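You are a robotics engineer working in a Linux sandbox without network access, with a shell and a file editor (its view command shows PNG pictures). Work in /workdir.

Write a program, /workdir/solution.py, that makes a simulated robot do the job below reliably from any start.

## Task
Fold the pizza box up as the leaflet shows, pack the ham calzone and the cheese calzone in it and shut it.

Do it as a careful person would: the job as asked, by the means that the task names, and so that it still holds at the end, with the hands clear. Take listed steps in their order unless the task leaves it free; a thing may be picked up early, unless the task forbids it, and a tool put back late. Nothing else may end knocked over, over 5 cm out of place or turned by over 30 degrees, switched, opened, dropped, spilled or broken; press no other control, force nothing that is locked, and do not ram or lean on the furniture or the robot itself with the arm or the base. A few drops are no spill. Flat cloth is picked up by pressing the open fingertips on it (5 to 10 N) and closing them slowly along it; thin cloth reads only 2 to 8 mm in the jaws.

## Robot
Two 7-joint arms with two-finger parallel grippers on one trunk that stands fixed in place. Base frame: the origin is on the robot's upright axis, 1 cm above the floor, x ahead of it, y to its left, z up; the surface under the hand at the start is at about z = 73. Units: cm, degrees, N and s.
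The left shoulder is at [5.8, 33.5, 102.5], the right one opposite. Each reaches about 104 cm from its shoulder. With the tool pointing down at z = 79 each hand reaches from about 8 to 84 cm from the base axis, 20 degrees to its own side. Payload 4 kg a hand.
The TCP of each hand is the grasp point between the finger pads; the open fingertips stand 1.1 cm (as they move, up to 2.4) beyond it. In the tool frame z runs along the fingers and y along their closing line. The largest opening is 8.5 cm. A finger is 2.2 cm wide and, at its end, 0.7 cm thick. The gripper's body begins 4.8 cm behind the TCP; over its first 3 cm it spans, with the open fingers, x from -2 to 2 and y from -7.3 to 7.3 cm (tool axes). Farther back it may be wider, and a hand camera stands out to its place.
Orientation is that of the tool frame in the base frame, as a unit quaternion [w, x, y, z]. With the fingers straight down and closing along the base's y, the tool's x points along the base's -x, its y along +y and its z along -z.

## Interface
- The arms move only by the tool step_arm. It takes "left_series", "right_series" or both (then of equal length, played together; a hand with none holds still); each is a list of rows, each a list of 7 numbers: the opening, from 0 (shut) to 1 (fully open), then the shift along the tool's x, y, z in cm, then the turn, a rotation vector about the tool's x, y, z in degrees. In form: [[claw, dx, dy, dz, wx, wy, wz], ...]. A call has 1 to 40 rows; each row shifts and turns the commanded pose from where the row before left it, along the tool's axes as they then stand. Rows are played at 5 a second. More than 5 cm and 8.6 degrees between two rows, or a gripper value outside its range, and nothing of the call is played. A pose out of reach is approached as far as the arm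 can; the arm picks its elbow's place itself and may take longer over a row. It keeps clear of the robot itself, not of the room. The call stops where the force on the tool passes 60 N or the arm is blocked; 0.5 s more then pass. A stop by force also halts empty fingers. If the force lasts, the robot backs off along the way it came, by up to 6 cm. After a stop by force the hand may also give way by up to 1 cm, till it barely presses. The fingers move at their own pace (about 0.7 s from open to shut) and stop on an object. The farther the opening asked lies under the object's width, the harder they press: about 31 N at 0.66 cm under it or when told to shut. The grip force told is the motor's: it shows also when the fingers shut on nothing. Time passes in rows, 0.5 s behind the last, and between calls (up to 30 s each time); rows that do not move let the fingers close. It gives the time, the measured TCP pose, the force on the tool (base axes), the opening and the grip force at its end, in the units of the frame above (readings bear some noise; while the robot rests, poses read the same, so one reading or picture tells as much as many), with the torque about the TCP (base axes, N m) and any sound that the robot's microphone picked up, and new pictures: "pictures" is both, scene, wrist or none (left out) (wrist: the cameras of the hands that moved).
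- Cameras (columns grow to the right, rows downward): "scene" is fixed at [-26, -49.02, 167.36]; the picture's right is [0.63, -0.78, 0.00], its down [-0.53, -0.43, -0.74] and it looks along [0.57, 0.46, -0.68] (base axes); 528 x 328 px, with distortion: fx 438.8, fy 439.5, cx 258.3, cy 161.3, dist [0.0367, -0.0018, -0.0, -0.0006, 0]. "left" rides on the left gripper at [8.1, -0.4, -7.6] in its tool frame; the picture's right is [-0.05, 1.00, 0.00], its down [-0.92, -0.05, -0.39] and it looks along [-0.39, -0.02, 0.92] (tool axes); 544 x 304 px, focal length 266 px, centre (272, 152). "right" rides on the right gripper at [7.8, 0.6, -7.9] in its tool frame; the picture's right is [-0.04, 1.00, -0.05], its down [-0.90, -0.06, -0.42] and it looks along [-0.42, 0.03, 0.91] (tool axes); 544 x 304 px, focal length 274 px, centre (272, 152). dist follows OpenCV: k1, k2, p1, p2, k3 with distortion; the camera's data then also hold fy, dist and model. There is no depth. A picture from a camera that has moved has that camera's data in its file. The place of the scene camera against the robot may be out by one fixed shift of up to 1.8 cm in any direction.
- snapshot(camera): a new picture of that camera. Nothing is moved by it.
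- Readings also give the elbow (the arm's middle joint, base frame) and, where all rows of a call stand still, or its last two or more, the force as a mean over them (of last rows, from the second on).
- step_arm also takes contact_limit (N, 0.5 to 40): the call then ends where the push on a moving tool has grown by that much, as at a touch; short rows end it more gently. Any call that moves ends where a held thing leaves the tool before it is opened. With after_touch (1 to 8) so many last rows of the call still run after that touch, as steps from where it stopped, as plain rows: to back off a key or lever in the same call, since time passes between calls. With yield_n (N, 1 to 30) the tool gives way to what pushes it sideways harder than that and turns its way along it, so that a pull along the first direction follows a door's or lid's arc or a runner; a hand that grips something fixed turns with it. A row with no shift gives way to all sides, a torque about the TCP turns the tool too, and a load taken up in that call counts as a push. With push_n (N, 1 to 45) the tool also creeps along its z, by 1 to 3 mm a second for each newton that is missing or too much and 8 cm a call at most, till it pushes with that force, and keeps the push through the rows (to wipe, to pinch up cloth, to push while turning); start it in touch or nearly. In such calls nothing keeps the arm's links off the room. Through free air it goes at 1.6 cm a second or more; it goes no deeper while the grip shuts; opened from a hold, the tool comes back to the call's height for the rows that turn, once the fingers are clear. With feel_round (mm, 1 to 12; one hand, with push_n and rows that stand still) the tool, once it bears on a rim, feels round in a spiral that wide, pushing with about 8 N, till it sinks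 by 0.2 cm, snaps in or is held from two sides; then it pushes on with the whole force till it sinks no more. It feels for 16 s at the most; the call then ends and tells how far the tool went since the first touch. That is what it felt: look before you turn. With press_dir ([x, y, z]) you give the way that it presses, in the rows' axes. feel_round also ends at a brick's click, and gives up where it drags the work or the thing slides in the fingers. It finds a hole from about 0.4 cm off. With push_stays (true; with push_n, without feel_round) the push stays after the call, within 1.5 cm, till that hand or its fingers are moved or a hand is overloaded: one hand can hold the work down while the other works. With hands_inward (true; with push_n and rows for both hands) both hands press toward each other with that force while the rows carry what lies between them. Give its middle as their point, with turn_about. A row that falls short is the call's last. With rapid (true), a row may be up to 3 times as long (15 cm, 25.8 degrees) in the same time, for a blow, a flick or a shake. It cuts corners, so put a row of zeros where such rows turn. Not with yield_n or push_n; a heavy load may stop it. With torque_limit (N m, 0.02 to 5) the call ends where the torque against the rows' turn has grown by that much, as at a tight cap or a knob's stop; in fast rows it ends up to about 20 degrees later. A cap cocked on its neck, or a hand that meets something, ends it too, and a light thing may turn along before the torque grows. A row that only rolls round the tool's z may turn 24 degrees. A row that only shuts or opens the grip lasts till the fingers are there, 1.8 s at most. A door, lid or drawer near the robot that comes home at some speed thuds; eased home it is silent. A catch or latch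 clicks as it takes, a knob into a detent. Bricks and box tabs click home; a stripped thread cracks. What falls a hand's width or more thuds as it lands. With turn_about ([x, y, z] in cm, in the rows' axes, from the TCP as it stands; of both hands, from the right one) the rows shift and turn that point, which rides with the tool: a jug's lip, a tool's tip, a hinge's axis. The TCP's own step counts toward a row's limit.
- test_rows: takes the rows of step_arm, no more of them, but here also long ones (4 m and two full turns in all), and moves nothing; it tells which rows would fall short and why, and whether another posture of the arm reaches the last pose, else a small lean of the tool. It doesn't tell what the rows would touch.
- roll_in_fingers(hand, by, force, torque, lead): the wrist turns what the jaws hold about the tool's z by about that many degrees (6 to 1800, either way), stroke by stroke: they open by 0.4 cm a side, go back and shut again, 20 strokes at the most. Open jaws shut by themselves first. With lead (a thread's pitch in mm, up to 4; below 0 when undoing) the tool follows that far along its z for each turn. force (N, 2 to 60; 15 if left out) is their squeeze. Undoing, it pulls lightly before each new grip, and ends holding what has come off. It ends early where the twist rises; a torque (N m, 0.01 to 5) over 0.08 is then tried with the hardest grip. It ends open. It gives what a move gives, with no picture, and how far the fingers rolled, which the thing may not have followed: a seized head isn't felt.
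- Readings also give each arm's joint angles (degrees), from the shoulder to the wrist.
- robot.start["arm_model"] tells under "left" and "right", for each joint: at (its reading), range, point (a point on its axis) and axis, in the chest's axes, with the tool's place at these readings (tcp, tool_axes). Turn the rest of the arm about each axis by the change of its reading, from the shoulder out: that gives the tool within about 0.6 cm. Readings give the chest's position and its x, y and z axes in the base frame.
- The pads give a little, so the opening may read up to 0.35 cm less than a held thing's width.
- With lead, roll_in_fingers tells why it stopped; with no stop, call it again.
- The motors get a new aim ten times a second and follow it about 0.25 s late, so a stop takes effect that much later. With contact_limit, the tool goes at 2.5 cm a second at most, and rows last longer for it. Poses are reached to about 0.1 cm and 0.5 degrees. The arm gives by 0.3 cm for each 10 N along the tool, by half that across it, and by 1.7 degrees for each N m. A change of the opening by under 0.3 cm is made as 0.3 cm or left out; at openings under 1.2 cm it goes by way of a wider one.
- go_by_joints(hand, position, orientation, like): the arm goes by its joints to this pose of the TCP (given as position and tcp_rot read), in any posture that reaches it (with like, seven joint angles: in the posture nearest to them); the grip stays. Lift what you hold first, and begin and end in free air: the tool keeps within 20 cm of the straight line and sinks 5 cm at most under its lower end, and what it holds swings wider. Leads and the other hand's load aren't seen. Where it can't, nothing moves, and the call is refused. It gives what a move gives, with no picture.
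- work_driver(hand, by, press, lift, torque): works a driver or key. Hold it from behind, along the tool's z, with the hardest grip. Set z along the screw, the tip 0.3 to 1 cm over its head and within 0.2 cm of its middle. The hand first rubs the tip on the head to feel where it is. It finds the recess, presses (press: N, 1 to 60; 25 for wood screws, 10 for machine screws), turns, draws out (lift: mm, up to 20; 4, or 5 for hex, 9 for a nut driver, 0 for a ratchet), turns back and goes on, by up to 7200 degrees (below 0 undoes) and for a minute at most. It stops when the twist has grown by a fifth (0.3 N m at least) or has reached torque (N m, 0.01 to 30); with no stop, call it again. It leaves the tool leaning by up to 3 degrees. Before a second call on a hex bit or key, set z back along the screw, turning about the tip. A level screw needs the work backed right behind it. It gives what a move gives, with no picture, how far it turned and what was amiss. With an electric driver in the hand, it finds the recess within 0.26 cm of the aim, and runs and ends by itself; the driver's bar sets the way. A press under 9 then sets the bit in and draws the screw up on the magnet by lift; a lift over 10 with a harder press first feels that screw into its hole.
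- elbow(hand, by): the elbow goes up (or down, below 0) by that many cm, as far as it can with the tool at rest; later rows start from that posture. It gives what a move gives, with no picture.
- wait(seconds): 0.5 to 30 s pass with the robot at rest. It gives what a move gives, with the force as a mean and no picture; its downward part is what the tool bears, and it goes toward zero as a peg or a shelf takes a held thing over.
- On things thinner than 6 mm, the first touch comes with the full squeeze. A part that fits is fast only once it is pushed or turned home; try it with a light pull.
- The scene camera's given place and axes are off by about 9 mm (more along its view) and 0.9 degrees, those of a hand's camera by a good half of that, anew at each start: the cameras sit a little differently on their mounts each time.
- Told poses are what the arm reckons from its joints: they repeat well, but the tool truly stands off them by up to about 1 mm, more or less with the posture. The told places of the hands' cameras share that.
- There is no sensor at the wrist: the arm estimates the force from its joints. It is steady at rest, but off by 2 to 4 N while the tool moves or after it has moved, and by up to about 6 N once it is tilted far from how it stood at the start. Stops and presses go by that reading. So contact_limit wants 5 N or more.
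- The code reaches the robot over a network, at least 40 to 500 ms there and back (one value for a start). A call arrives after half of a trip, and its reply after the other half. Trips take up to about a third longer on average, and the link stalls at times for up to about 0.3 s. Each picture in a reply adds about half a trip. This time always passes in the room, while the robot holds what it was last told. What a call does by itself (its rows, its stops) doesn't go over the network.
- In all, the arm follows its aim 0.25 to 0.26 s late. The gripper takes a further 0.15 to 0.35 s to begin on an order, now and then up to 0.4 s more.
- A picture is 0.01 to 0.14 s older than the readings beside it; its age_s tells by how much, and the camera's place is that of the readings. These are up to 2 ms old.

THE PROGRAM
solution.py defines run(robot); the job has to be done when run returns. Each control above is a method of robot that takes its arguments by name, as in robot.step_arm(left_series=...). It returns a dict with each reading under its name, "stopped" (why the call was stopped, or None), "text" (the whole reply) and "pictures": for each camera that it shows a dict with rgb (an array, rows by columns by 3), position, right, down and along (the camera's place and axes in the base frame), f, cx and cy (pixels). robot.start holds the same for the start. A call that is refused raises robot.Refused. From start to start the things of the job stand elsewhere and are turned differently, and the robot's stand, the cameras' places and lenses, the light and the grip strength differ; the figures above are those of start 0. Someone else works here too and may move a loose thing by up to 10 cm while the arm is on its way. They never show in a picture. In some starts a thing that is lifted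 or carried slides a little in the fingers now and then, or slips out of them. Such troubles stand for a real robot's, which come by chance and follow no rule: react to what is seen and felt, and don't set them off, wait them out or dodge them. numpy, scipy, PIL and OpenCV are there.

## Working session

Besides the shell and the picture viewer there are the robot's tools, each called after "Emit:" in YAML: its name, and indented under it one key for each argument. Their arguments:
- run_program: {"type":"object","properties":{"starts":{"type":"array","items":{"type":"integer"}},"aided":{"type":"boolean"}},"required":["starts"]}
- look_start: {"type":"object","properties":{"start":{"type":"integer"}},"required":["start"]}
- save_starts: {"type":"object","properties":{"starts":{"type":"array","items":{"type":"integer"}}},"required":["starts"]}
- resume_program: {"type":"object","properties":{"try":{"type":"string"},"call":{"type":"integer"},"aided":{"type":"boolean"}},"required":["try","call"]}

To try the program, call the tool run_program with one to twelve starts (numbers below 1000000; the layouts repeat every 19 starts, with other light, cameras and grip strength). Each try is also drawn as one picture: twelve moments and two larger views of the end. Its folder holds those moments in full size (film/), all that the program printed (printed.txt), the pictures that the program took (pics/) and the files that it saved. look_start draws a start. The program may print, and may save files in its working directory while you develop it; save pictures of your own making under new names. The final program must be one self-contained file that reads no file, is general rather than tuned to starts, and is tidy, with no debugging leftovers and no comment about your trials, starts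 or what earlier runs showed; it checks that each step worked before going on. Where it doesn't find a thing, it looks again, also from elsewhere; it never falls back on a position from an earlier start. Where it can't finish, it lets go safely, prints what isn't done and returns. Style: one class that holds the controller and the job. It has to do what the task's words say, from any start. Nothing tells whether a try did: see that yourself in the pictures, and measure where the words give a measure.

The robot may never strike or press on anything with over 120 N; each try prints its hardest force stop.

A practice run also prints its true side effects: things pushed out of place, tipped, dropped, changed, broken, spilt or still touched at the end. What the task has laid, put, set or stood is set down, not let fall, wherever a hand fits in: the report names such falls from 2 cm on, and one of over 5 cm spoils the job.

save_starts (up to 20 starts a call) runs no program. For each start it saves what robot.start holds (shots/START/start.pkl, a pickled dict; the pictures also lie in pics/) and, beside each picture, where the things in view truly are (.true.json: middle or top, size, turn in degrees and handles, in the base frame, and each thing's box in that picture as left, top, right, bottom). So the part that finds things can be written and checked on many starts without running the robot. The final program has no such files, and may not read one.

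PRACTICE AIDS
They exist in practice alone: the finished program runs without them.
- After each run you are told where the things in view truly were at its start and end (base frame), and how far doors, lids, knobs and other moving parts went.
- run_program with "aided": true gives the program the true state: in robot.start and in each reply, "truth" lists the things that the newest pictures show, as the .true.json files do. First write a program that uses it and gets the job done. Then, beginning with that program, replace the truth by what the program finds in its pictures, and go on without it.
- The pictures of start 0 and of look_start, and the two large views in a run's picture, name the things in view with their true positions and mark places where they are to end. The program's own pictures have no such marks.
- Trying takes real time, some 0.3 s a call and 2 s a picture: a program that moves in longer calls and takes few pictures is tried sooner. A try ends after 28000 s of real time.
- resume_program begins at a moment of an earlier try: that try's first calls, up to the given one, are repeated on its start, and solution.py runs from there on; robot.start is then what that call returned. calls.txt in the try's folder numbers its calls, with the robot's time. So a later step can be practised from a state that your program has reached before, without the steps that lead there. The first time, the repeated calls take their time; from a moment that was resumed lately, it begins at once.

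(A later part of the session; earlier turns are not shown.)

```bash
cd /workdir && cat src/50_see.py src/60_room.py
```

```text
    # ---- Pictures ----

    def view(self, camera, picture=None):
        """A picture with its camera's data and a mask of where the arms are in the way."""
        picture = picture or self.robot.snapshot(camera=camera)["pictures"][camera]
        rgb = np.asarray(picture["rgb"], np.float32)
        colour = np.log(cv2.GaussianBlur(rgb, (0, 0), 0.8) + 8)
        view = SimpleNamespace(
            camera=camera, colour=colour, light=colour @ np.float32(BRIGHTER),
            place=np.array(picture["position"], float), axes=np.c_[picture["right"], picture["down"], picture["along"]],
            focus=np.array([picture["f"], picture.get("fy", picture["f"])]), dist=picture.get("dist", (0, 0)),
            centre=np.array([picture["cx"], picture["cy"]]) - 0.5, clear=np.ones(rgb.shape[:2], np.float32))
        for hand in HANDS:
            place, axes = self.pose(hand)
            jaw = self.reading[hand + "_width"] / 2
            fingers = np.array([(0, side * (jaw + y), z - jaw ** 2 / 14, r) for side in (-1, 1)
                                for y, z, r in ((0.3, 1.6, 1.4), (0.5, 0, 1.6), (1, -2, 2), (1.5, -4, 2.4))])
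            balls = np.c_[place + fingers[:, :3] @ axes.T, fingers[:, 3]]
            if hand != camera:
                balls = np.vstack([balls, np.c_[self.balls_now(hand), RADII + 0.3]])
            for *centre, radius in balls:
                ray = centre - view.place
                if ray @ view.axes[:, 2] > radius:
                    ring = centre + radius * turn(unit(ray), np.arange(0, 360, 30)) @ unit(np.cross(ray, view.axes[:, 0]))
                    cv2.fillPoly(view.clear, [np.int32(self.project(view, ring))], 0)
        return view

    def project(self, view, points):
        """The pixels of points in the base frame."""
        mount = self.mounts[view.camera]
        local = ((points - view.place) @ view.axes - mount[:3]) @ turn(mount[3:], 1)
        flat = local[..., :2] / np.maximum(local[..., 2:], 0.5)
        square = np.minimum((flat ** 2).sum(-1, keepdims=True), 2)
        return view.centre + view.focus * flat * (1 + view.dist[0] * square + view.dist[1] * square ** 2)

    @staticmethod
    def sample(view, image, pixels):
        """The image's values at a grid of pixels; NaN outside the picture and behind the arms."""
        pixels = np.float32(pixels)
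        values = cv2.remap(image, pixels, None, cv2.INTER_LINEAR)
        values[cv2.remap(view.clear, pixels, None, cv2.INTER_LINEAR) < 0.99] = np.nan
        return values

    def look(self, hands, target, distance, headings=range(0, 360, 30)):
        """Takes a picture of a point from above, with the hand and from the heading that suit best."""
        self.free_hands()
        leans, plans = [(0, 0), *product((12, 24, 36), range(0, 360, 45))], []
        turns = [attitude(heading, *lean) for heading, lean in product(headings, leans)]
        for hand in hands:
            eye, gaze = self.cameras[hand]
            poses = [(target - axes @ (eye + gaze * distance), axes) for axes in turns]
            plans.append(self.plan_solo([([pose], 20 * (1 + pose[1][2] @ gaze), None) for pose in poses], [hand]))
        plan = min(plans, key=lambda each: each.cost)
        if plan.cost < np.inf:
            self.stand_aside(OTHER[plan.hand], np.vstack([plan.balls, plan.balls + target - plan.poses[0][0]]), 9)
        self.take_places(plan)
        return self.view(plan.hand)

    # ---- Seeing the box ----

    @staticmethod
    def first_hit(outlines, eye, targets):
        """How far toward each target, as a share of the way, a ray from the eye first meets a panel."""
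        hits = np.full(len(targets), np.inf)
        for outline in outlines:
            normal = face_normal(outline)
            shares = (outline[0] - eye) @ normal / ((targets - eye) @ normal + 1e-9)
            spokes = outline - (eye + shares[:, None] * (targets - eye))[:, None]
            following = np.roll(spokes, -1, 1)
            winding = np.arctan2(np.cross(spokes, following) @ normal, (spokes * following).sum(-1)).sum(1)
            hits = np.where((abs(winding) > 3) & (shares > 0), np.minimum(hits, shares), hits)
        return hits

    def rims(self, folds):
        """Points on the panels' rims, with the way along the rim, the way out of the panel and its normal."""
        parts = []
        for outline in self.panels(folds).values():
            edges, normal = np.roll(outline, -1, 0) - outline, face_normal(outline)
            counts = np.int32(norm(edges) / 0.61)
            edge = np.repeat(np.arange(len(outline)), counts)
            shares = np.concatenate([(np.arange(count) + 0.5) / count for count in counts])
            along = unit(edges[edge])
            parts.append([outline[edge] + edges[edge] * shares[:, None], along, np.cross(along, normal), along * 0 + normal])
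        return np.concatenate(parts, 1)

    def seen_rims(self, eye, folds):
        """The rim points at which, for an eye in the box frame, white card borders on something darker.

        Returns which they are, their offsets to the visible face and the way across the border.
        """
        points, along, out, normal = self.rims(folds)
        outlines, to_eye = self.panels(folds).values(), unit(eye - points)
        facing = (normal * to_eye).sum(1)
        lift = normal * np.sign(facing)[:, None] * CARD / 2
        across = unit(np.cross(along, to_eye)) * np.sign(facing)[:, None]
        visible = self.first_hit(outlines, eye, points + lift + 0.05 * across) > 0.98
        backed = np.isfinite(self.first_hit(outlines, eye, points + lift + 0.45 * across))
        dark_cut = self.cut & ((out * to_eye).sum(1) > 0.7) & (points[:, 2] > 1)
        keep = visible & (abs(facing) > 0.08) & (dark_cut | ~backed)
        return keep, lift[keep], across[keep]

    def contrast(self, view, folds, boxes, reach, eye):
        """For each pose of the box, by how much the picture is brighter inside its rims than outside."""
        keep, lift, across = self.seen_rims(eye, folds)
        points = self.rims(folds)[0][keep] + lift
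        inside, outside = (self.sample(view, view.light, self.project(
            view, self.spread(boxes, (points + side * across)[::int(reach * 2) + 1]))) for side in (-reach, reach))
        return np.nansum(np.clip(inside - outside, -0.5, 0.5) - 0.1, 1)

    def search_box(self, views, **options):
        """Tries poses all over the table, and fits the box from the few that suit the pictures best."""
        boxes = np.array(list(product(range(24, 86, 2), range(-16, 56, 2), range(-180, 180, 6))), float)
        scores = np.concatenate([sum(self.contrast(view, self.folds, part, 1.6, Z * 60) for view in views)
                                 for part in np.array_split(boxes, 10)])
        table, folds, mounts = self.table, self.folds, self.mounts
        for _ in range(8):
            self.box, self.table, self.folds, self.mounts = boxes[scores.argmax()], table, dict(folds), dict(mounts)
            scores[(abs((boxes - self.box + 180) % 360 - 180) < (5, 5, 20)).all(1)] = -np.inf
            if self.fit_box(views, **options) > 0.65:
                return True
        self.table, self.folds, self.mounts = table, folds, mounts
        return False

    def find_borders(self, view, reach):
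        """Looks across each seen rim, as far as `reach`, for the fall from white card to dark."""
        keep, lift, across = self.seen_rims(self.to_box(view.place), self.folds)
        points, along = self.rims(self.folds)[:2, keep]
        pixels, beside, ahead = (self.project(view, self.to_base(points + lift + step * 0.1)) for step in (0, across, along))
        normals = unit(ahead - pixels) @ [[0, 1], [-1, 0]]
        scales = ((beside - pixels) * normals).sum(1) * 10
        normals, scales = normals * np.sign(scales)[:, None], np.clip(abs(scales), 1, 40)
        steps = np.arange(-40, 40.1, 0.5)
        lines = pixels[:, None] + normals[:, None] * steps[:, None]
        light = np.mean([self.sample(view, view.light, lines + (ahead - pixels)[:, None] * k) for k in (-2, 0, 2)], 0)
        falls, drops, steps = light[:, :-6] - light[:, 6:], np.exp(light[:, 1:-5]) - np.exp(light[:, 5:-1]), steps[3:-3]
        nearness = np.exp(-(steps / (reach * scales[:, None] + 1)) ** 2)
        peaks = (drops >= np.roll(drops, 1, 1)) & (drops >= np.roll(drops, -1, 1))
        best = np.where(peaks, np.tanh(np.nan_to_num(falls) * 2) * nearness, 0).argmax(1)
        seen = np.isfinite(falls[:, abs(steps) < 3]).all(1)
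        weights = np.clip(np.nan_to_num(falls[np.arange(len(best)), best]) * 4 - 0.3, 0, 1)
        return SimpleNamespace(view=view, index=np.flatnonzero(keep)[seen], lift=lift[seen], normals=normals[seen],
                               scales=scales[seen], weights=weights[seen], pixels=(pixels + normals * steps[best, None])[seen])

    def fit_box(self, views, calibrate=False, table_doubt=0.0):
        """Fits the box's pose and its folded creases to the pictures; to calibrate, also the cameras' mounts.

        Returns the share of the seen rims that were found.
        """
        creases = [name for name, angle in self.folds.items() if angle]
        locked = FOLLOWERS["top"] if self.folds["top"] > 75 else ()
        cameras = sorted({view.camera for view in views}) if calibrate else []
        start = np.concatenate([self.box, [self.table], [self.folds[name] for name in creases],
                                *(self.mounts[camera] for camera in cameras)])
        doubts = np.r_[2, 2, 5, table_doubt, [1 if name in locked else 10 for name in creases], [0.5] * 6 * len(cameras)]

        def misses(change):
            values = start + change * doubts
            self.box, self.table = values[:3], values[3]
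            self.folds.update(zip(creases, values[4:]))
            self.mounts.update(zip(cameras, values[4 + len(creases):].reshape(-1, 6)))
            points = self.rims(self.folds)[0]
            return np.concatenate([((self.project(b.view, self.to_base(points[b.index] + b.lift)) - b.pixels)
                                    * b.normals).sum(1) / b.scales for b in borders])

        change = np.zeros(len(start))
        for reach in (1.5, 1.0, 0.6, 0.3, 0.2):
            borders = [self.find_borders(view, reach) for view in views]
            trust = np.concatenate([b.weights for b in borders])
            nudged = np.array([misses(change + nudge) for nudge in np.eye(len(start)) / 100])
            errors = misses(change)
            slopes, step = (nudged - errors) * 100, change * 0
            for _ in range(8):
                weighted = slopes * trust / (1 + ((errors + step @ slopes) * 3 / reach) ** 2) / 0.15 ** 2
                spread = np.linalg.inv(weighted @ slopes.T + np.eye(len(start)))
                step = -spread @ (weighted @ errors + change)
            change = change + step
            errors = misses(change)
        self.last = borders, errors
        found = (abs(errors) < 0.2) & (trust > 0.2)
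        return found.sum() / (len(found) + 5)

    def track_box(self, hands):
        """Corrects the box's pose from the cameras of hands that hover over it."""
        box, folds = self.box, dict(self.folds)
        share = self.fit_box([self.view(hand) for hand in hands])
        self.folds = folds
        if share < 0.45 or (abs(self.box - box) > (1.3, 1.3, 5)).any():
            self.box = box
            raise RuntimeError("the box is not where it was")

    def inspect(self, creases=()):
        """Looks at the box from above, finds it wherever it has gone and measures the angles of these creases."""
        box = self.box
        for distance, headings in ((32, range(0, 360, 30)), (50, (0, 180)), (50, (90, 270))):
            self.box = box
            view = self.look(HANDS, self.to_base((0, 14 * (self.folds["top"] > 75 and "top" not in creases), 0)),
                             distance + self.folds["back"] / 6, headings)
            for search in (False, True):
                if search and not self.search_box([view]):
                    break
                self.fit_box([view])
                eye, angles = self.to_box(view.place), np.arange(0.0, 120, 3)
                for name in creases:
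                    scores = [self.contrast(view, self.folds | {name: a}, self.box[None], 0.2, eye) for a in angles]
                    self.folds[name] = angles[np.argmax(scores)]
                if self.fit_box([view]) > 0.65:
                    return view
        raise RuntimeError("the box cannot be found")

    # ---- Seeing the room and the food ----

    def grid(self, origin, angle, aheads, asides, high=0.0):
        """Points over the table, in rows that lie one behind the other in the direction of `angle`."""
        points = np.stack(np.meshgrid(aheads, asides, self.table + high, indexing="ij"), -1)[:, :, 0]
        return points @ turn(Z, -angle) + (*origin[:2], 0)

    def colours(self, view, grid, hide_box=False):
        """The logarithms of the colours at a grid of points; NaN where they are not seen."""
        image = view.colour.copy()
        for outline in self.panels(self.folds).values() if hide_box else ():
            corners = [np.int32(self.project(view, self.to_base(outline)))]
            cv2.polylines(cv2.fillPoly(image, corners, [np.nan] * 3), corners, True, [np.nan] * 3, 8)
        return self.sample(view, image, self.project(view, grid))

    def find_edge(self, views, angles, aheads, asides, changes):
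        """The line on the table, within a span from the box, beyond which the colour changes most in one of some ways.

        Returns the direction across it and the plane whose normal points back from it to the box.
        """
        best, aheads = (-np.inf,), np.arange(*aheads, 0.25)
        for angle in angles:
            grid = self.grid(self.box, angle, aheads, np.arange(*asides))
            colours = np.hstack([self.colours(view, grid, hide_box=True) for view in views])
            colours[np.tile(self.distance(grid, "food") < 1, len(views))] = np.nan
            rises = np.nansum(np.clip((colours[4:] - colours[:-4]) @ np.transpose(changes), -0.3, 0.3), 1).max(1)
            best = max(best, (rises.max(), angle, aheads[rises.argmax() + 2]))
        strength, angle, far = best
        if strength < 2:
            raise RuntimeError("the room round the box cannot be made out")
        return angle, -np.array([cos(angle), sin(angle), 0, far + self.box[:2] @ (cos(angle), sin(angle))])

    def find_wall(self, views):
        return self.find_edge(views, np.arange(65, 115, 0.5), (8, 60), (-40, 20), [BRIGHTER])

    def find_room(self, views):
        """Finds the wall on the left, the stove on the right, the table's front edge and the leaflet at its back."""
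        left, wall = self.find_wall(views)
        to_wall = self.box[:2] @ wall[:2] - wall[3]
        self.obstacles = {"wall": np.array([wall])}
        _, stove = self.find_edge(views, [left - 180], (55 - to_wall, 85 - to_wall), (-10, 35), [-BRIGHTER])
        to_stove = self.box[:2] @ stove[:2] - stove[3]
        _, front = self.find_edge(views, [left + 90], (4, 30), (-to_wall, to_stove), [-BRIGHTER, 2 * WARMER])
        self.table_edges = np.array([wall, stove, front])
        self.obstacles["stove"] = np.array([stove, -front + (0, 0, 0, 3), (*Z, self.table + STOVE_HEIGHT)])
        self.obstacles["pots"] = np.array([stove - (0, 0, 0, 3), -front - (0, 0, 0, 25), (*Z, self.table + POT_HEIGHT)])
        self.find_food(views)
        ahead, foot = self.find_edge(views, np.arange(-115, -65) + left, (12, 55), (3 - to_stove, to_wall - 3), [BRIGHTER])
        face = turn(Z, ahead) @ (-cos(LEAFLET_LEAN), 0, sin(LEAFLET_LEAN))
        self.obstacles["leaflet"] = np.array([(*face, face @ (foot[:3] * foot[3] + Z * self.table)),
                                              (*Z, self.table + LEAFLET_HEIGHT)])

    def on_table(self, points, margins=0.0):
        return (points @ self.table_edges[:, :3].T > self.table_edges[:, 3] + margins).all(-1)

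    def warmth(self, view, grid):
        """By how much each point of a grid is more golden than the table and the card."""
        around = self.grid(self.box, 0, np.arange(-70.0, 70), np.arange(-70.0, 70))
        neutral = np.nanpercentile(self.colours(view, around)[self.on_table(around)] @ WARMER, 20)
        return self.colours(view, grid) @ WARMER - neutral

    def find_food(self, views):
        """Finds the golden patches on the table, which are the board and the calzones, and makes obstacles of them."""
        grid = self.grid(self.box, 0, np.arange(-45, 45, 0.4), np.arange(-70, 60, 0.4), BOARD)
        warmth = np.array([self.warmth(view, grid) for view in views])
        golden = ((warmth > 0.3).sum(0) > (warmth < 0.3).sum(0)) & (abs(self.to_box(grid)[..., :2]).max(-1) > HALF)
        golden = cv2.morphologyEx(np.uint8(golden & self.on_table(grid, (1.5, 0, 0.5))), cv2.MORPH_OPEN, np.ones((6, 6)))
        self.obstacles = {name: planes for name, planes in self.obstacles.items() if "food" not in name}
        self.patches = []
        for contour in cv2.findContours(golden, cv2.RETR_EXTERNAL, cv2.CHAIN_APPROX_SIMPLE)[0]:
            middle, size, angle = cv2.minAreaRect(np.float32(grid[contour[:, 0, 1], contour[:, 0, 0], :2]))
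            normals = turn(Z, angle + np.arange(0, 360, 90)) @ X
            sides = np.c_[normals, normals[:, :2] @ middle + np.tile(size, 2) / 2]
            name = f"food {len(self.patches)}" + (" on the board" if np.prod(size) > 150 else "")
            self.obstacles[name] = np.vstack([sides, (*Z, self.table + BOARD + CALZONE_HEIGHT)])
            self.patches.append(np.array([*middle, self.table + BOARD]))

    def find_calzones(self, view, middle, reach, foot):
        """The calzones that a picture shows round a place, `foot` above the table, by their half-moon outline."""
        steps = np.arange(-reach - 6, reach + 6, 0.12)
        grid = self.grid(middle, 0, steps, steps, foot + 0.6)
        ahead, aside = np.gradient(self.colours(view, grid) @ np.c_[BRIGHTER, 2 * WARMER], 0.12, axis=(0, 1))
        *edges, power = (gaussian_filter(part.sum(-1), 1) for part in
                         (ahead ** 2 - aside ** 2, 2 * ahead * aside, ahead ** 2 + aside ** 2))
        edges = turn(Z, np.arange(0, 360, 10))[:, :2, 0] @ np.stack(edges, 1) / (power[:, None] + 0.16)
        edges = np.float32(np.nan_to_num(edges, nan=0.25))
        outline = along_line(CALZONE, 0.6)[:-1]
        tangents = np.roll(outline, -1, 0) - np.roll(outline, 1, 0)
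        normals = np.degrees(np.arctan2(tangents[:, 1], tangents[:, 0])) + 90
        size, yaws, scores = len(steps) - 100, np.arange(0, 360, 3), []
        for yaw in yaws:
            cells = np.int32(outline @ turn(Z, -yaw) / 0.12 + 50.5)
            fits = [edges[i:i + size, round(normal / 5) % 36, j:j + size] for (i, j, _), normal in zip(cells, normals + yaw)]
            arcs = np.array([arc.mean(0) for arc in np.array_split(fits, 7)])
            scores.append((arcs.mean(0) + arcs.min(0)) / 2)
        grid, found = grid[50:-50, 50:-50], []
        scores = np.array(scores) * cv2.erode(np.uint8(~(self.warmth(view, grid) < 0.3)), np.ones((19, 19)))
        while scores.max() > 0.5:
            k, i, j = np.unravel_index(scores.argmax(), scores.shape)
            found.append(SimpleNamespace(place=grid[i, j] - Z * 0.6, yaw=yaws[k], score=scores.max()))
            scores *= norm(grid - grid[i, j]) > 4
        return found
```

```bash
cd /workdir && cat src/70_job.py; cat dev/dbg.py dev/mk.py dev/ed.py dev/last.sh dev/feas2.py dev/feas2.sh
```

```text
    # ---- Packing ----

    @staticmethod
    def rim_of(place, yaw):
        return place + CALZONE @ turn(Z, -yaw)

    def carry_poses(self, calzone, berth, grip, spin, high):
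        """The calzone's places and yaws on its way into the box, and the poses of the hand that holds it."""
        start, goal = calzone.place, self.to_base(berth + Z * 0.1)
        aloft = [((start + (goal - start) * part) * (1, 1, 0) + Z * (self.table + high), part) for part in np.linspace(0, 1, 7)]
        way = [(place, calzone.yaw + spin * part) for place, part in
               [(start + Z * 9, 0), (start, 0), *aloft, (goal + Z * 4, 1), (goal, 1)]]
        tips = (grip[0, 2], 0, 0.2 + abs(grip[2, :2]) @ (FINGER_WIDTH / 2, 2.4))
        return way, [self.jaws(self.to_box(place + turn(Z, yaw) @ tips), turn(Z, yaw - self.box[2]) @ grip, 4.5)[:2]
                     for place, yaw in way]

    def plan_carry(self, calzone, berth, others):
        """Plans a grip across the calzone and a way into the box that touches neither card nor other food."""
        food = np.reshape([self.rim_of(other.place, other.yaw) for other in others], (-1, 3))
        card, strokes = self.to_base(self.card_points(self.folds)), []
        for heading, lean, tilt, yaw, high in product((0, 180), (0, -15, 15, -28, 28, -38, 38), (0, -8, 8), (90, 270), (6.3, 22)):
            spin = (self.box[2] + yaw - calzone.yaw + 180) % 360 - 180
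            tag = turn(X, tilt) @ attitude(heading, lean), spin, high
            way, poses = self.carry_poses(calzone, berth, *tag)
            balls = np.array([place + HAND_BALLS[:, :3] @ axes.T for place, axes in poses])
            swept = np.vstack([self.rim_of(*each) for each in way[2:-2]])
            gap = min(self.gap(balls, np.vstack([card, food + Z * 2]), 0.3, first=2).min(), norm(swept[:, None] - card).min() - 1)
            if gap > 0.3:
                strokes.append((poses, (lean / 20) ** 2 + abs(tilt) / 4 + abs(spin) / 120 + high / 4, tag))
        plan = self.plan_solo(strokes)
        fingers = calzone.place + np.outer((-3.4, 3.4), turn(Z, calzone.yaw) @ Y)
        plan.cost += 10 * max(0, 2 - norm(fingers[:, None] - food).min(initial=9))
        return plan

    def pack_one(self, calzone, berth, plan):
        self.take_places(plan)
        hand = plan.hand
        self.set_jaws(hand, 6.2)
        near = self.find_calzones(self.view(hand), calzone.place, 2.5, calzone.place[2] - self.table)
        if not near or cos(near[0].yaw - calzone.yaw) < 0.96:
            raise RuntimeError("a calzone is not where it was")
        grip, spin, high = plan.tag
        poses = self.carry_poses(near[0], berth, grip, spin + (calzone.yaw - near[0].yaw + 180) % 360 - 180, high)[1]
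        self.glide(hand, [(poses[1][0] + Z * 3, poses[1][1])], pace=1.5)
        if not self.glide(hand, poses[1:2], pace=0.4, contact_limit=6):
            raise RuntimeError("the fingers do not fit round a calzone")
        self.gripping = hand
        for width in (5.2, 4.65, 4.2, 3.8):
            self.set_jaws(hand, width)
            if self.reading[hand + "_finger_force"] > 2.2:
                break
        if not self.glide(hand, poses[2:], pace=1, rest=1):
            raise RuntimeError("a calzone slipped from the fingers")
        self.let_go()
        self.glide(hand, [poses[-2]], pace=1)

    def loose_calzones(self, wanted):
        """Looks where the food lay, and then all over the table, for calzones outside the box."""
        for headings in (None, (0, 180), (90, 270)):
            if headings:
                self.find_food([self.look(HANDS, self.table_middle, 52, headings)])
            found = []
            for patch in self.patches:
                view = self.look(HANDS, patch, 34)
                self.find_food([view])
                for calzone in self.find_calzones(view, patch, 16, BOARD):
                    calzone.place[2] -= BOARD * (self.distance(calzone.place, "board") > 0)
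                    outside = abs(self.to_box(calzone.place)[:2]).max() > HALF and self.on_table(calzone.place)
                    if outside and all(norm(calzone.place - other.place) > 4 for other in found):
                        found.append(calzone)
            if len(found) >= wanted or found and headings:
                return sorted(found, key=lambda calzone: -calzone.score)[:wanted]
        raise RuntimeError("a calzone cannot be found")

    def pack(self):
        """Brings each calzone to a berth in the box; one that lies badly in it is laid anew first."""
        trouble = "they do not come to lie in the box"
        for _ in range(8):
            inside = self.find_calzones(self.inspect(), self.box, 6, CARD)
            rims = [self.to_box(self.rim_of(each.place, each.yaw)) for each in inside]
            if len(inside) == 2 and all(abs(rim[:, :2] - (0, 0.7)).max() < 6.6 for rim in rims):
                return
            askew = [each for each, rim in zip(inside, rims) if abs(abs(rim[:, 0]) - 3.1).max() > 3.2 or rim[:, 1].min() < -5.9]
            try:
                loose = askew or self.loose_calzones(2 - len(inside))
                self.obstacles = {name: planes for name, planes in self.obstacles.items() if "food" not in name}
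                options = []
                for calzone, berth in product(loose, BERTHS):
                    others = [other for other in inside + loose if other is not calzone]
                    if all(norm(other.place - self.to_base(berth)) > 3.5 for other in others):
                        options.append((calzone, berth, self.plan_carry(calzone, berth, others)))
                self.pack_one(*min(options, key=lambda option: option[2].cost))
            except RuntimeError as error:
                trouble = self.note(error)
        raise RuntimeError(f"the calzones are not packed: {trouble}")

    # ---- The job ----

    def survey(self, pictures):
        """Finds the blank and the room, and calibrates the hand cameras on the blank and on a touch of it."""
        views = [self.view(camera, pictures.get(camera)) for camera in (*HANDS, "scene")]
        if not self.search_box(views, calibrate=True, table_doubt=1):
            raise RuntimeError("the blank cannot be found")
        left, wall = self.find_wall(views[:1])
        self.obstacles = {"wall": np.array([wall]), "unexplored": np.array([(*Z, self.table + STOVE_HEIGHT)])}
        self.table_middle = self.to_base((0, 0, 0)) + turn(Z, left) @ (self.box[:2] @ wall[:2] - wall[3] - 34, -6, 0)
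        views = [self.look(["left"], self.table_middle, 52, [left + angle]) for angle in (90, 0)]
        if self.fit_box(views, calibrate=True, table_doubt=1) < 0.75:
            raise RuntimeError("the blank does not lie still")
        self.find_room(views)
        views += [self.look(["left"], self.to_base((0, 6, 0)), 36, (-30, 0)), self.look(["right"], self.to_base((0, 6, 0)), 36)]
        self.perform(self.touch_blank())
        if self.fit_box(views, calibrate=True) < 0.75 or min(self.fit_box([view]) for view in views[::-1]) < 0.65:
            raise RuntimeError("the blank does not lie still")
        self.find_room(views)

    def touch_blank(self):
        """Feels how high the table is."""
        strokes = [([self.finger((0, y, high), attitude(heading)) for high in (10, -1.5)], abs(y) / 10, None)
                   for heading, y in product(range(0, 360, 45), (-5, 0, 10, 20)) if self.on_table(self.to_base((0, y, 0)), 2)]
        plan = self.plan_solo(strokes)
        hand, _ = yield plan
        place, axes = plan.poses[1]
        self.glide(hand, [(place + Z * 3.5, axes)])
        if self.glide(hand, [(place, axes)], pace=0.15, contact_limit=6):
            raise RuntimeError("the finger does not reach the table")
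        self.table = self.pose(hand)[0][2] - TIP - CARD

    def step(self, name):
        steps = {"inner": self.crease_inner_wall, "front": self.raise_front, "top": self.roll_inner_wall,
                 "flap": self.raise_flap, "back": self.crease_back, "lid": self.raise_back, "shut": self.shut_lid}
        for sx in (-1, 1):
            steps |= {f"side{sx}": partial(self.raise_side, sx), f"wing{sx}": partial(self.raise_wing, sx)}
            steps |= {f"ear{sx}{sy}": partial(self.turn_ear, sx, sy) for sy in (-1, 1)}
        return steps[name]()

    def perform(self, step, plan=None):
        plan = plan or next(step)
        self.take_places(plan)
        self.track_box(HANDS if plan.pin else [plan.hand])
        with suppress(StopIteration):
            step.send((plan.hand, plan.tag))
        self.free_hands()

    def after(self, name):
        """The fold angles that a step is expected to leave."""
        if name == "shut":
            return dict.fromkeys(self.folds, 90.0)
        return self.folds | {name: RESTS[name]} | FOLLOWERS.get(name, {})

    def effort(self, due, later, box, limit=np.inf):
        """How awkward the steps that are due, and a little the later ones, would be with the box at this pose."""
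        kept, self.box, effort = (self.box, self.folds), box, 0
        for name in due + later:
            if effort < limit:
                cost, self.folds = next(self.step(name)).cost, self.after(name)
                effort = max(effort, cost) if name in due else effort + np.clip(cost - AWKWARD + 1, 0, 1)
        self.box, self.folds = kept
        return effort

    def slides(self, spot):
        """Yields ways to slide the box, with their tolls: short ones first that bring a box point in easy reach."""
        card = np.vstack([along_line(outline, 3) for outline in self.panels(self.folds).values()])
        middle = np.array([(0, (card[:, 1].min() + card[:, 1].max()) / 2, 0)])
        moves = np.moveaxis(np.mgrid[-30:17:2, -36:25:2, -220:221:10], 0, -1)
        boxes = self.box + moves + self.to_base(middle) - self.spread(self.box + moves * Z, middle)[..., 0, :]
        points = self.spread(boxes, card)
        clearances = self.distance(points).min(-1)
        free = (clearances > 1.2) & self.on_table(self.spread(boxes, np.array([(0, -3, 0), (0, 7, 0)])), 4).all(-1)
        steps = norm(np.moveaxis(np.mgrid[-1:2, -1:2, -1:2], 0, -1)) * 0.06
        tolls = np.where(moves.any(-1), 99.0, 0)
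        for _ in range(45):
            onward = grey_erosion(tolls, structure=-steps, mode="nearest") + np.maximum(3 - clearances, 0) / 30
            tolls = np.where(free, np.minimum(tolls, onward), tolls)
        reach = np.max([norm((self.spread(boxes, spot[None]) - self.shoulder[hand])[..., 0, :2]) for hand in HANDS], 0)
        ranks = tolls + np.maximum(reach - 60, 0) / 4 + np.maximum(5 - clearances, 0) / 2 + 12 * (~self.on_table(points)).mean(-1)
        padded = np.pad(tolls, 1, constant_values=99)
        while ranks.min() < 99:
            cells = [np.unravel_index(ranks.argmin(), ranks.shape)]
            while tolls[cells[-1]]:
                near = padded[tuple(slice(i, i + 3) for i in cells[-1])] + np.where(steps, steps, 99)
                cells.append(tuple(np.add(cells[-1], np.unravel_index(near.argmin(), near.shape)) - 1))
            yield np.array([boxes[cell] for cell in cells[::-1]]), tolls[cells[0]]
            ranks += 2 * np.exp(-norm((moves - moves[cells[0]]) / (5, 5, 20)) ** 2)

    def make_reachable(self, due, later):
        """Slides the box to a better place if a step that is due would be awkward where it lies."""
        if self.effort(due, [], self.box) < AWKWARD:
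            return
        self.find_food([self.look(HANDS, patch, 40) for patch in self.patches])
        best, best_way = self.effort(due, later, self.box), None
        spot = Y * (-3 if due[0] in TRAY_STEPS else 3 if self.folds["flap"] else 17)
        for tries, (way, toll) in enumerate(self.slides(spot)):
            if tries > (12 if best < AWKWARD else 50):
                break
            if next(self.slide_box(way)).cost < AWKWARD:
                effort = self.effort(due, later, way[-1], best - toll) + toll
                if effort < best:
                    best, best_way = effort, way
        if best_way is not None:
            self.perform(self.slide_box(best_way))
            self.inspect()

    def fold(self, stage):
        """Folds the creases of one stage, the handiest first, until all are seen to stand."""
        trouble = "it springs back too far"
        for attempts_left in range(5, -1, -1):
            todo = [name for name, (_, least) in stage.items() if self.folds[name] < least]
            if not todo:
                return
            if not attempts_left:
                raise RuntimeError(f"the box is not folded ({', '.join(todo)}): {trouble}")
            phase = TRAY_STEPS if todo[0] in TRAY_STEPS else LID_STEPS
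            later = phase[phase.index(list(stage)[-1]) + 1:]
            try:
                if max(self.folds["side-1"], self.folds["side1"]) > 70:
                    self.make_reachable(todo, later)
                while todo:
                    steps = {name: self.step(name) for name in todo}
                    plans = {name: next(step) for name, step in steps.items()}
                    name = min(plans, key=lambda each: plans[each].cost)
                    self.perform(steps[name], plans[name])
                    self.folds = self.after(name)
                    todo.remove(name)
            except RuntimeError as error:
                trouble = self.note(error)
            self.inspect(stage)

    def note(self, error):
        return error

import pickle, base64, traceback, time
np.set_printoptions(precision=1,suppress=True,linewidth=200)
_log=open('log.txt','w'); _all=open('all.txt','w')
def log(*a,both=True):
    for f in (_log,_all) if both else (_all,): f.write(' '.join(map(str,a))+'\n'); f.flush()
SH={'left side':'LS','right side':'RS','left front ear':'LFE','right front ear':'RFE','left back ear':'LBE','right back ear':'RBE','front wall':'FW','wall top':'WT','inner wall':'IW','back wall':'BW','lid':'LID','left lid wing':'LW','right lid wing':'RW','lid flap':'FL'}
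class Spy:
    def __init__(s,r): s.r=r; s.start=r.start; s.Refused=r.Refused; s.n=0; s.T={}; s.shown={}; s.job=None; s.loud=False; s.see(r.start)
    def see(s,rep):
        s.new={t['name'].replace('pizza box ',''):t for t in rep.get('truth') or []}; s.T.update(s.new)
    def changes(s):
        out=[]
        for k,v in SH.items():
            if k in s.new and abs(s.new[k]['now']-s.shown.get(k,0))>1.5: s.shown[k]=s.new[k]['now']; out.append(f"{v}={s.shown[k]:.0f}")
        for k in ('pizza box','ham calzone','cheese calzone'):
            b=s.new.get(k)
            if b:
                v=np.array([*b['centre'],b['yaw'],b['tilt']])
                if (abs(v-s.shown.get(k,0))>[.15,.15,.15,1.5,1.5]).any(): s.shown[k]=v; out.append(f'{k[:3]}{v}')
        return ' '.join(out)
    def __getattr__(s,name):
        def call(**kw):
            g=''
            if name=='go_by_joints':
                j=s.job; h=kw['hand']; B=j.balls(h,*j.place_arm(h,np.linspace(j.posture(h)[0],kw['like'],12))); O=j.balls_now(OTHER[h])
                g='gaps '+' '.join(f'{v[0]:.1f}/{v.min():.1f}/{v[-1]:.1f}' for v in (j.gap(B,O[k:],RADII[k:],k) for k in (0,14)))
            try: rep=getattr(s.r,name)(**kw)
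            except s.Refused as e: log('REFUSED',name,g or str(e)[:150]); raise
            s.n+=1; s.see(rep); j=s.job; out=f"{s.n} {name[:4]} t={rep.get('t')}"
            for h in HANDS:
                if (h+'_series' in kw or kw.get('hand')==h) and h+'_position' in rep:
                    R=Rotation.from_quat(np.roll(rep[h+'_tcp_rot'],-1)).as_matrix(); p=np.array(rep[h+'_position']); w=rep[h+'_width']
                    tip=TIP+5.715*(np.sqrt(1-(w/11.43-0.103)**2)-0.9947)
                    out+=f" {h[0]}{j.to_box(p+R[:,2]*tip)} F{np.round(rep[h+'_wrist_force']@turn(Z,j.box[2])).astype(int)}"+(f" w{w} g{rep[h+'_finger_force']:.0f}" if w>0.05 else '')
            if j.pinning and j.pinning+'_position' in rep:
                d=(rep[j.pinning+'_position']-j.aim[j.pinning][0])@turn(Z,j.box[2])
                if abs(d-s.shown.get('d',0)).max()>.15: s.shown['d']=d; out+=f' pin{d}'
            ex={k:v for k,v in rep.items() if k not in ('text','taken','t','truth','pictures','chest position','chest axes','head pan, tilt') and v is not None and not k.startswith(('left_','right_'))}
            ex={k:v for k,v in ex.items() if 'so far' not in k and 'joints allow' not in k and 'stopped in' not in k}
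            log(out,g,'#',s.changes(),ex or '',both=s.loud or bool(ex))
            return rep
        return call
class Dbg(PizzaBoxPacker):
    def __init__(s,robot):
        spy=Spy(robot); spy.job=s; super().__init__(spy)
        if STATE:
            d=pickle.loads(base64.b64decode(STATE)); spy.n=d.pop('n'); spy.T=d.pop('T')|spy.T; s.__dict__.update(d)
    def mark(s,tag):
        r=s.robot
        log(f'== {tag} call {r.n} t={s.reading["t"]} box{s.box}',' '.join(f"{v}={r.T[k]['now']:.0f}"+'?'*(k not in r.new) for k,v in SH.items() if k in r.T and abs(r.T[k]['now'])>1))
        pickle.dump({k:v for k,v in s.__dict__.items() if k not in('robot','reading')}|{'n':r.n,'T':r.T},open(f'state{r.n}.pkl','wb'))
    def snap(s,*cams):
        for c in cams or ('scene',): s.robot.snapshot(camera=c)
    def true_box(s):
        T=s.robot.new; b=s.robot.T['pizza box']; c=np.array(b['centre'][:2]); yaw=b['yaw']
        P={'left side':(-7.65,0),'right side':(7.65,0),'front wall':(0,-7.65),'back wall':(0,7.65)}
        A=np.array([v for k,v in P.items() if k in T]+[(0,0)]); B=np.array([T[k]['pivot'][:2] for k in P if k in T]+[c])
        if len(A)>3:
            yaw=np.degrees(np.angle((((B-B.mean(0))@[1,1j])*((A-A.mean(0))@[1,-1j])).sum())); c=B.mean(0)-turn(Z,yaw)[:2,:2]@A.mean(0)
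        return np.array([*c,yaw])
class Aided(Dbg):
    def find_box_again(s): s.box=s.true_box()
    def room8(s):
        s.table=74.68; s.find_box_again()
        s.obstacles={'wall':np.array([[0,-1,0,-46.]]),'stove':np.array([[0,1,0,-23.],[0,0,1,97]]),'leaflet':np.array([[-.94,0,.34,-78*.94+.34*74.7],[0,0,1,102]])}
def run(robot):
    try: main(robot)
    except Exception: log(traceback.format_exc()[-700:])
"""mk.py final | mk.py EXPERIMENT.py [STATE.pkl]"""
import sys,glob,base64
s=''.join(open(f).read() for f in sorted(glob.glob('/workdir/src/*.py')))
open('/workdir/dev/core.py','w').write(s)
if len(sys.argv)>1:
    if sys.argv[1]!='final':
        st=base64.b64encode(open(sys.argv[2],'rb').read()).decode() if len(sys.argv)>2 else ''
        s+=f'\nSTATE="{st}"\n'+open('/workdir/dev/dbg.py').read()+open(sys.argv[1]).read()
    compile(s,'s','exec'); open('/workdir/solution.py','w').write(s)
def edit(p,*pairs):
    """edit('20_motion.py',(old,new),((from,upto),new),...)"""
    p=p if p[0]=='/' else '/workdir/src/'+p; s=open(p).read()
    for a,b in pairs:
        if isinstance(a,tuple):
            i=s.index(a[0]); j=s.index(a[1],i) if a[1] else len(s); s=s[:i]+b+s[j:]
        else:
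            assert s.count(a)==1,(p,a,s.count(a)); s=s.replace(a,b)
    open(p,'w').write(s)
#!/bin/bash
# usage: last.sh [npics] [pattern] [cols] [scale]
cd /workdir; date; d=$(ls -dt runs/* | head -1); echo $d; cat $d/log.txt; python3 dev/mont.py v/a.png ${3:-3} ${4:-1} $(ls $d/pics/*${2}.png | tail -${1:-9})
from sv import *
class Dry(PizzaBoxPacker):
    def find_food(s,v): pass
    def look(s,*a): pass
    def inspect(s,*a): pass
    def perform(s,step,plan=None):
        plan=plan or next(step)
        if plan.cost==np.inf: raise RuntimeError('out of reach')
        L=step.gi_frame.f_locals; lean=np.degrees(np.arccos(-plan.poses[-1][1][2,2]))
        if 'way' in L: s.box=L['way'][-1]; s.o+=f' MOVE{plan.hand[0]}{s.box.round().astype(int)}'
        else: s.o+=f' {plan.hand[0]}{plan.cost:.1f}'+"'"*round(lean/14)
if __name__=='__main__':
 for d in runs():
    i,s,V,T,B=load(d)
    if str(i) not in sys.argv[1:]: continue
    s.__class__=Dry; s.o=f'{i} {s.box.round().astype(int)}'; t=time.time()
    try:
        for st in STAGES: s.fold(st); s.o+=' |'
        s.make_reachable(['shut'],[]); s.perform(s.step('shut'))
    except RuntimeError as e: s.o+=str(e)
    C=[SimpleNamespace(place=np.array([*T[k]['centre'][:2],s.table+1]),yaw=T[k]['yaw']) for k in ('ham calzone','cheese calzone')]
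    s.obstacles={k:v for k,v in s.obstacles.items() if 'food' not in k}
    P=[s.plan_carry(c,b,[o]) for c,o in (C,C[::-1]) for b in BERTHS]
    print(s.o,'PACK',*[f'{p.hand[0]}{p.cost:.1f}/{np.degrees(np.arccos(-p.tag[0][2,2])):.0f}' if p.cost<99 else '-' for p in P],f'{time.time()-t:.0f}s',flush=True)
cd /workdir/dev; export OMP_NUM_THREADS=1; (timeout 1500 python3 feas2.py 0 1 2 3 4 5 7 > /tmp/a.txt 2>&1 & timeout 1500 python3 feas2.py 9 10 11 12 13 14 15 > /tmp/b.txt 2>&1; wait); cat /tmp/a.txt /tmp/b.txt
```

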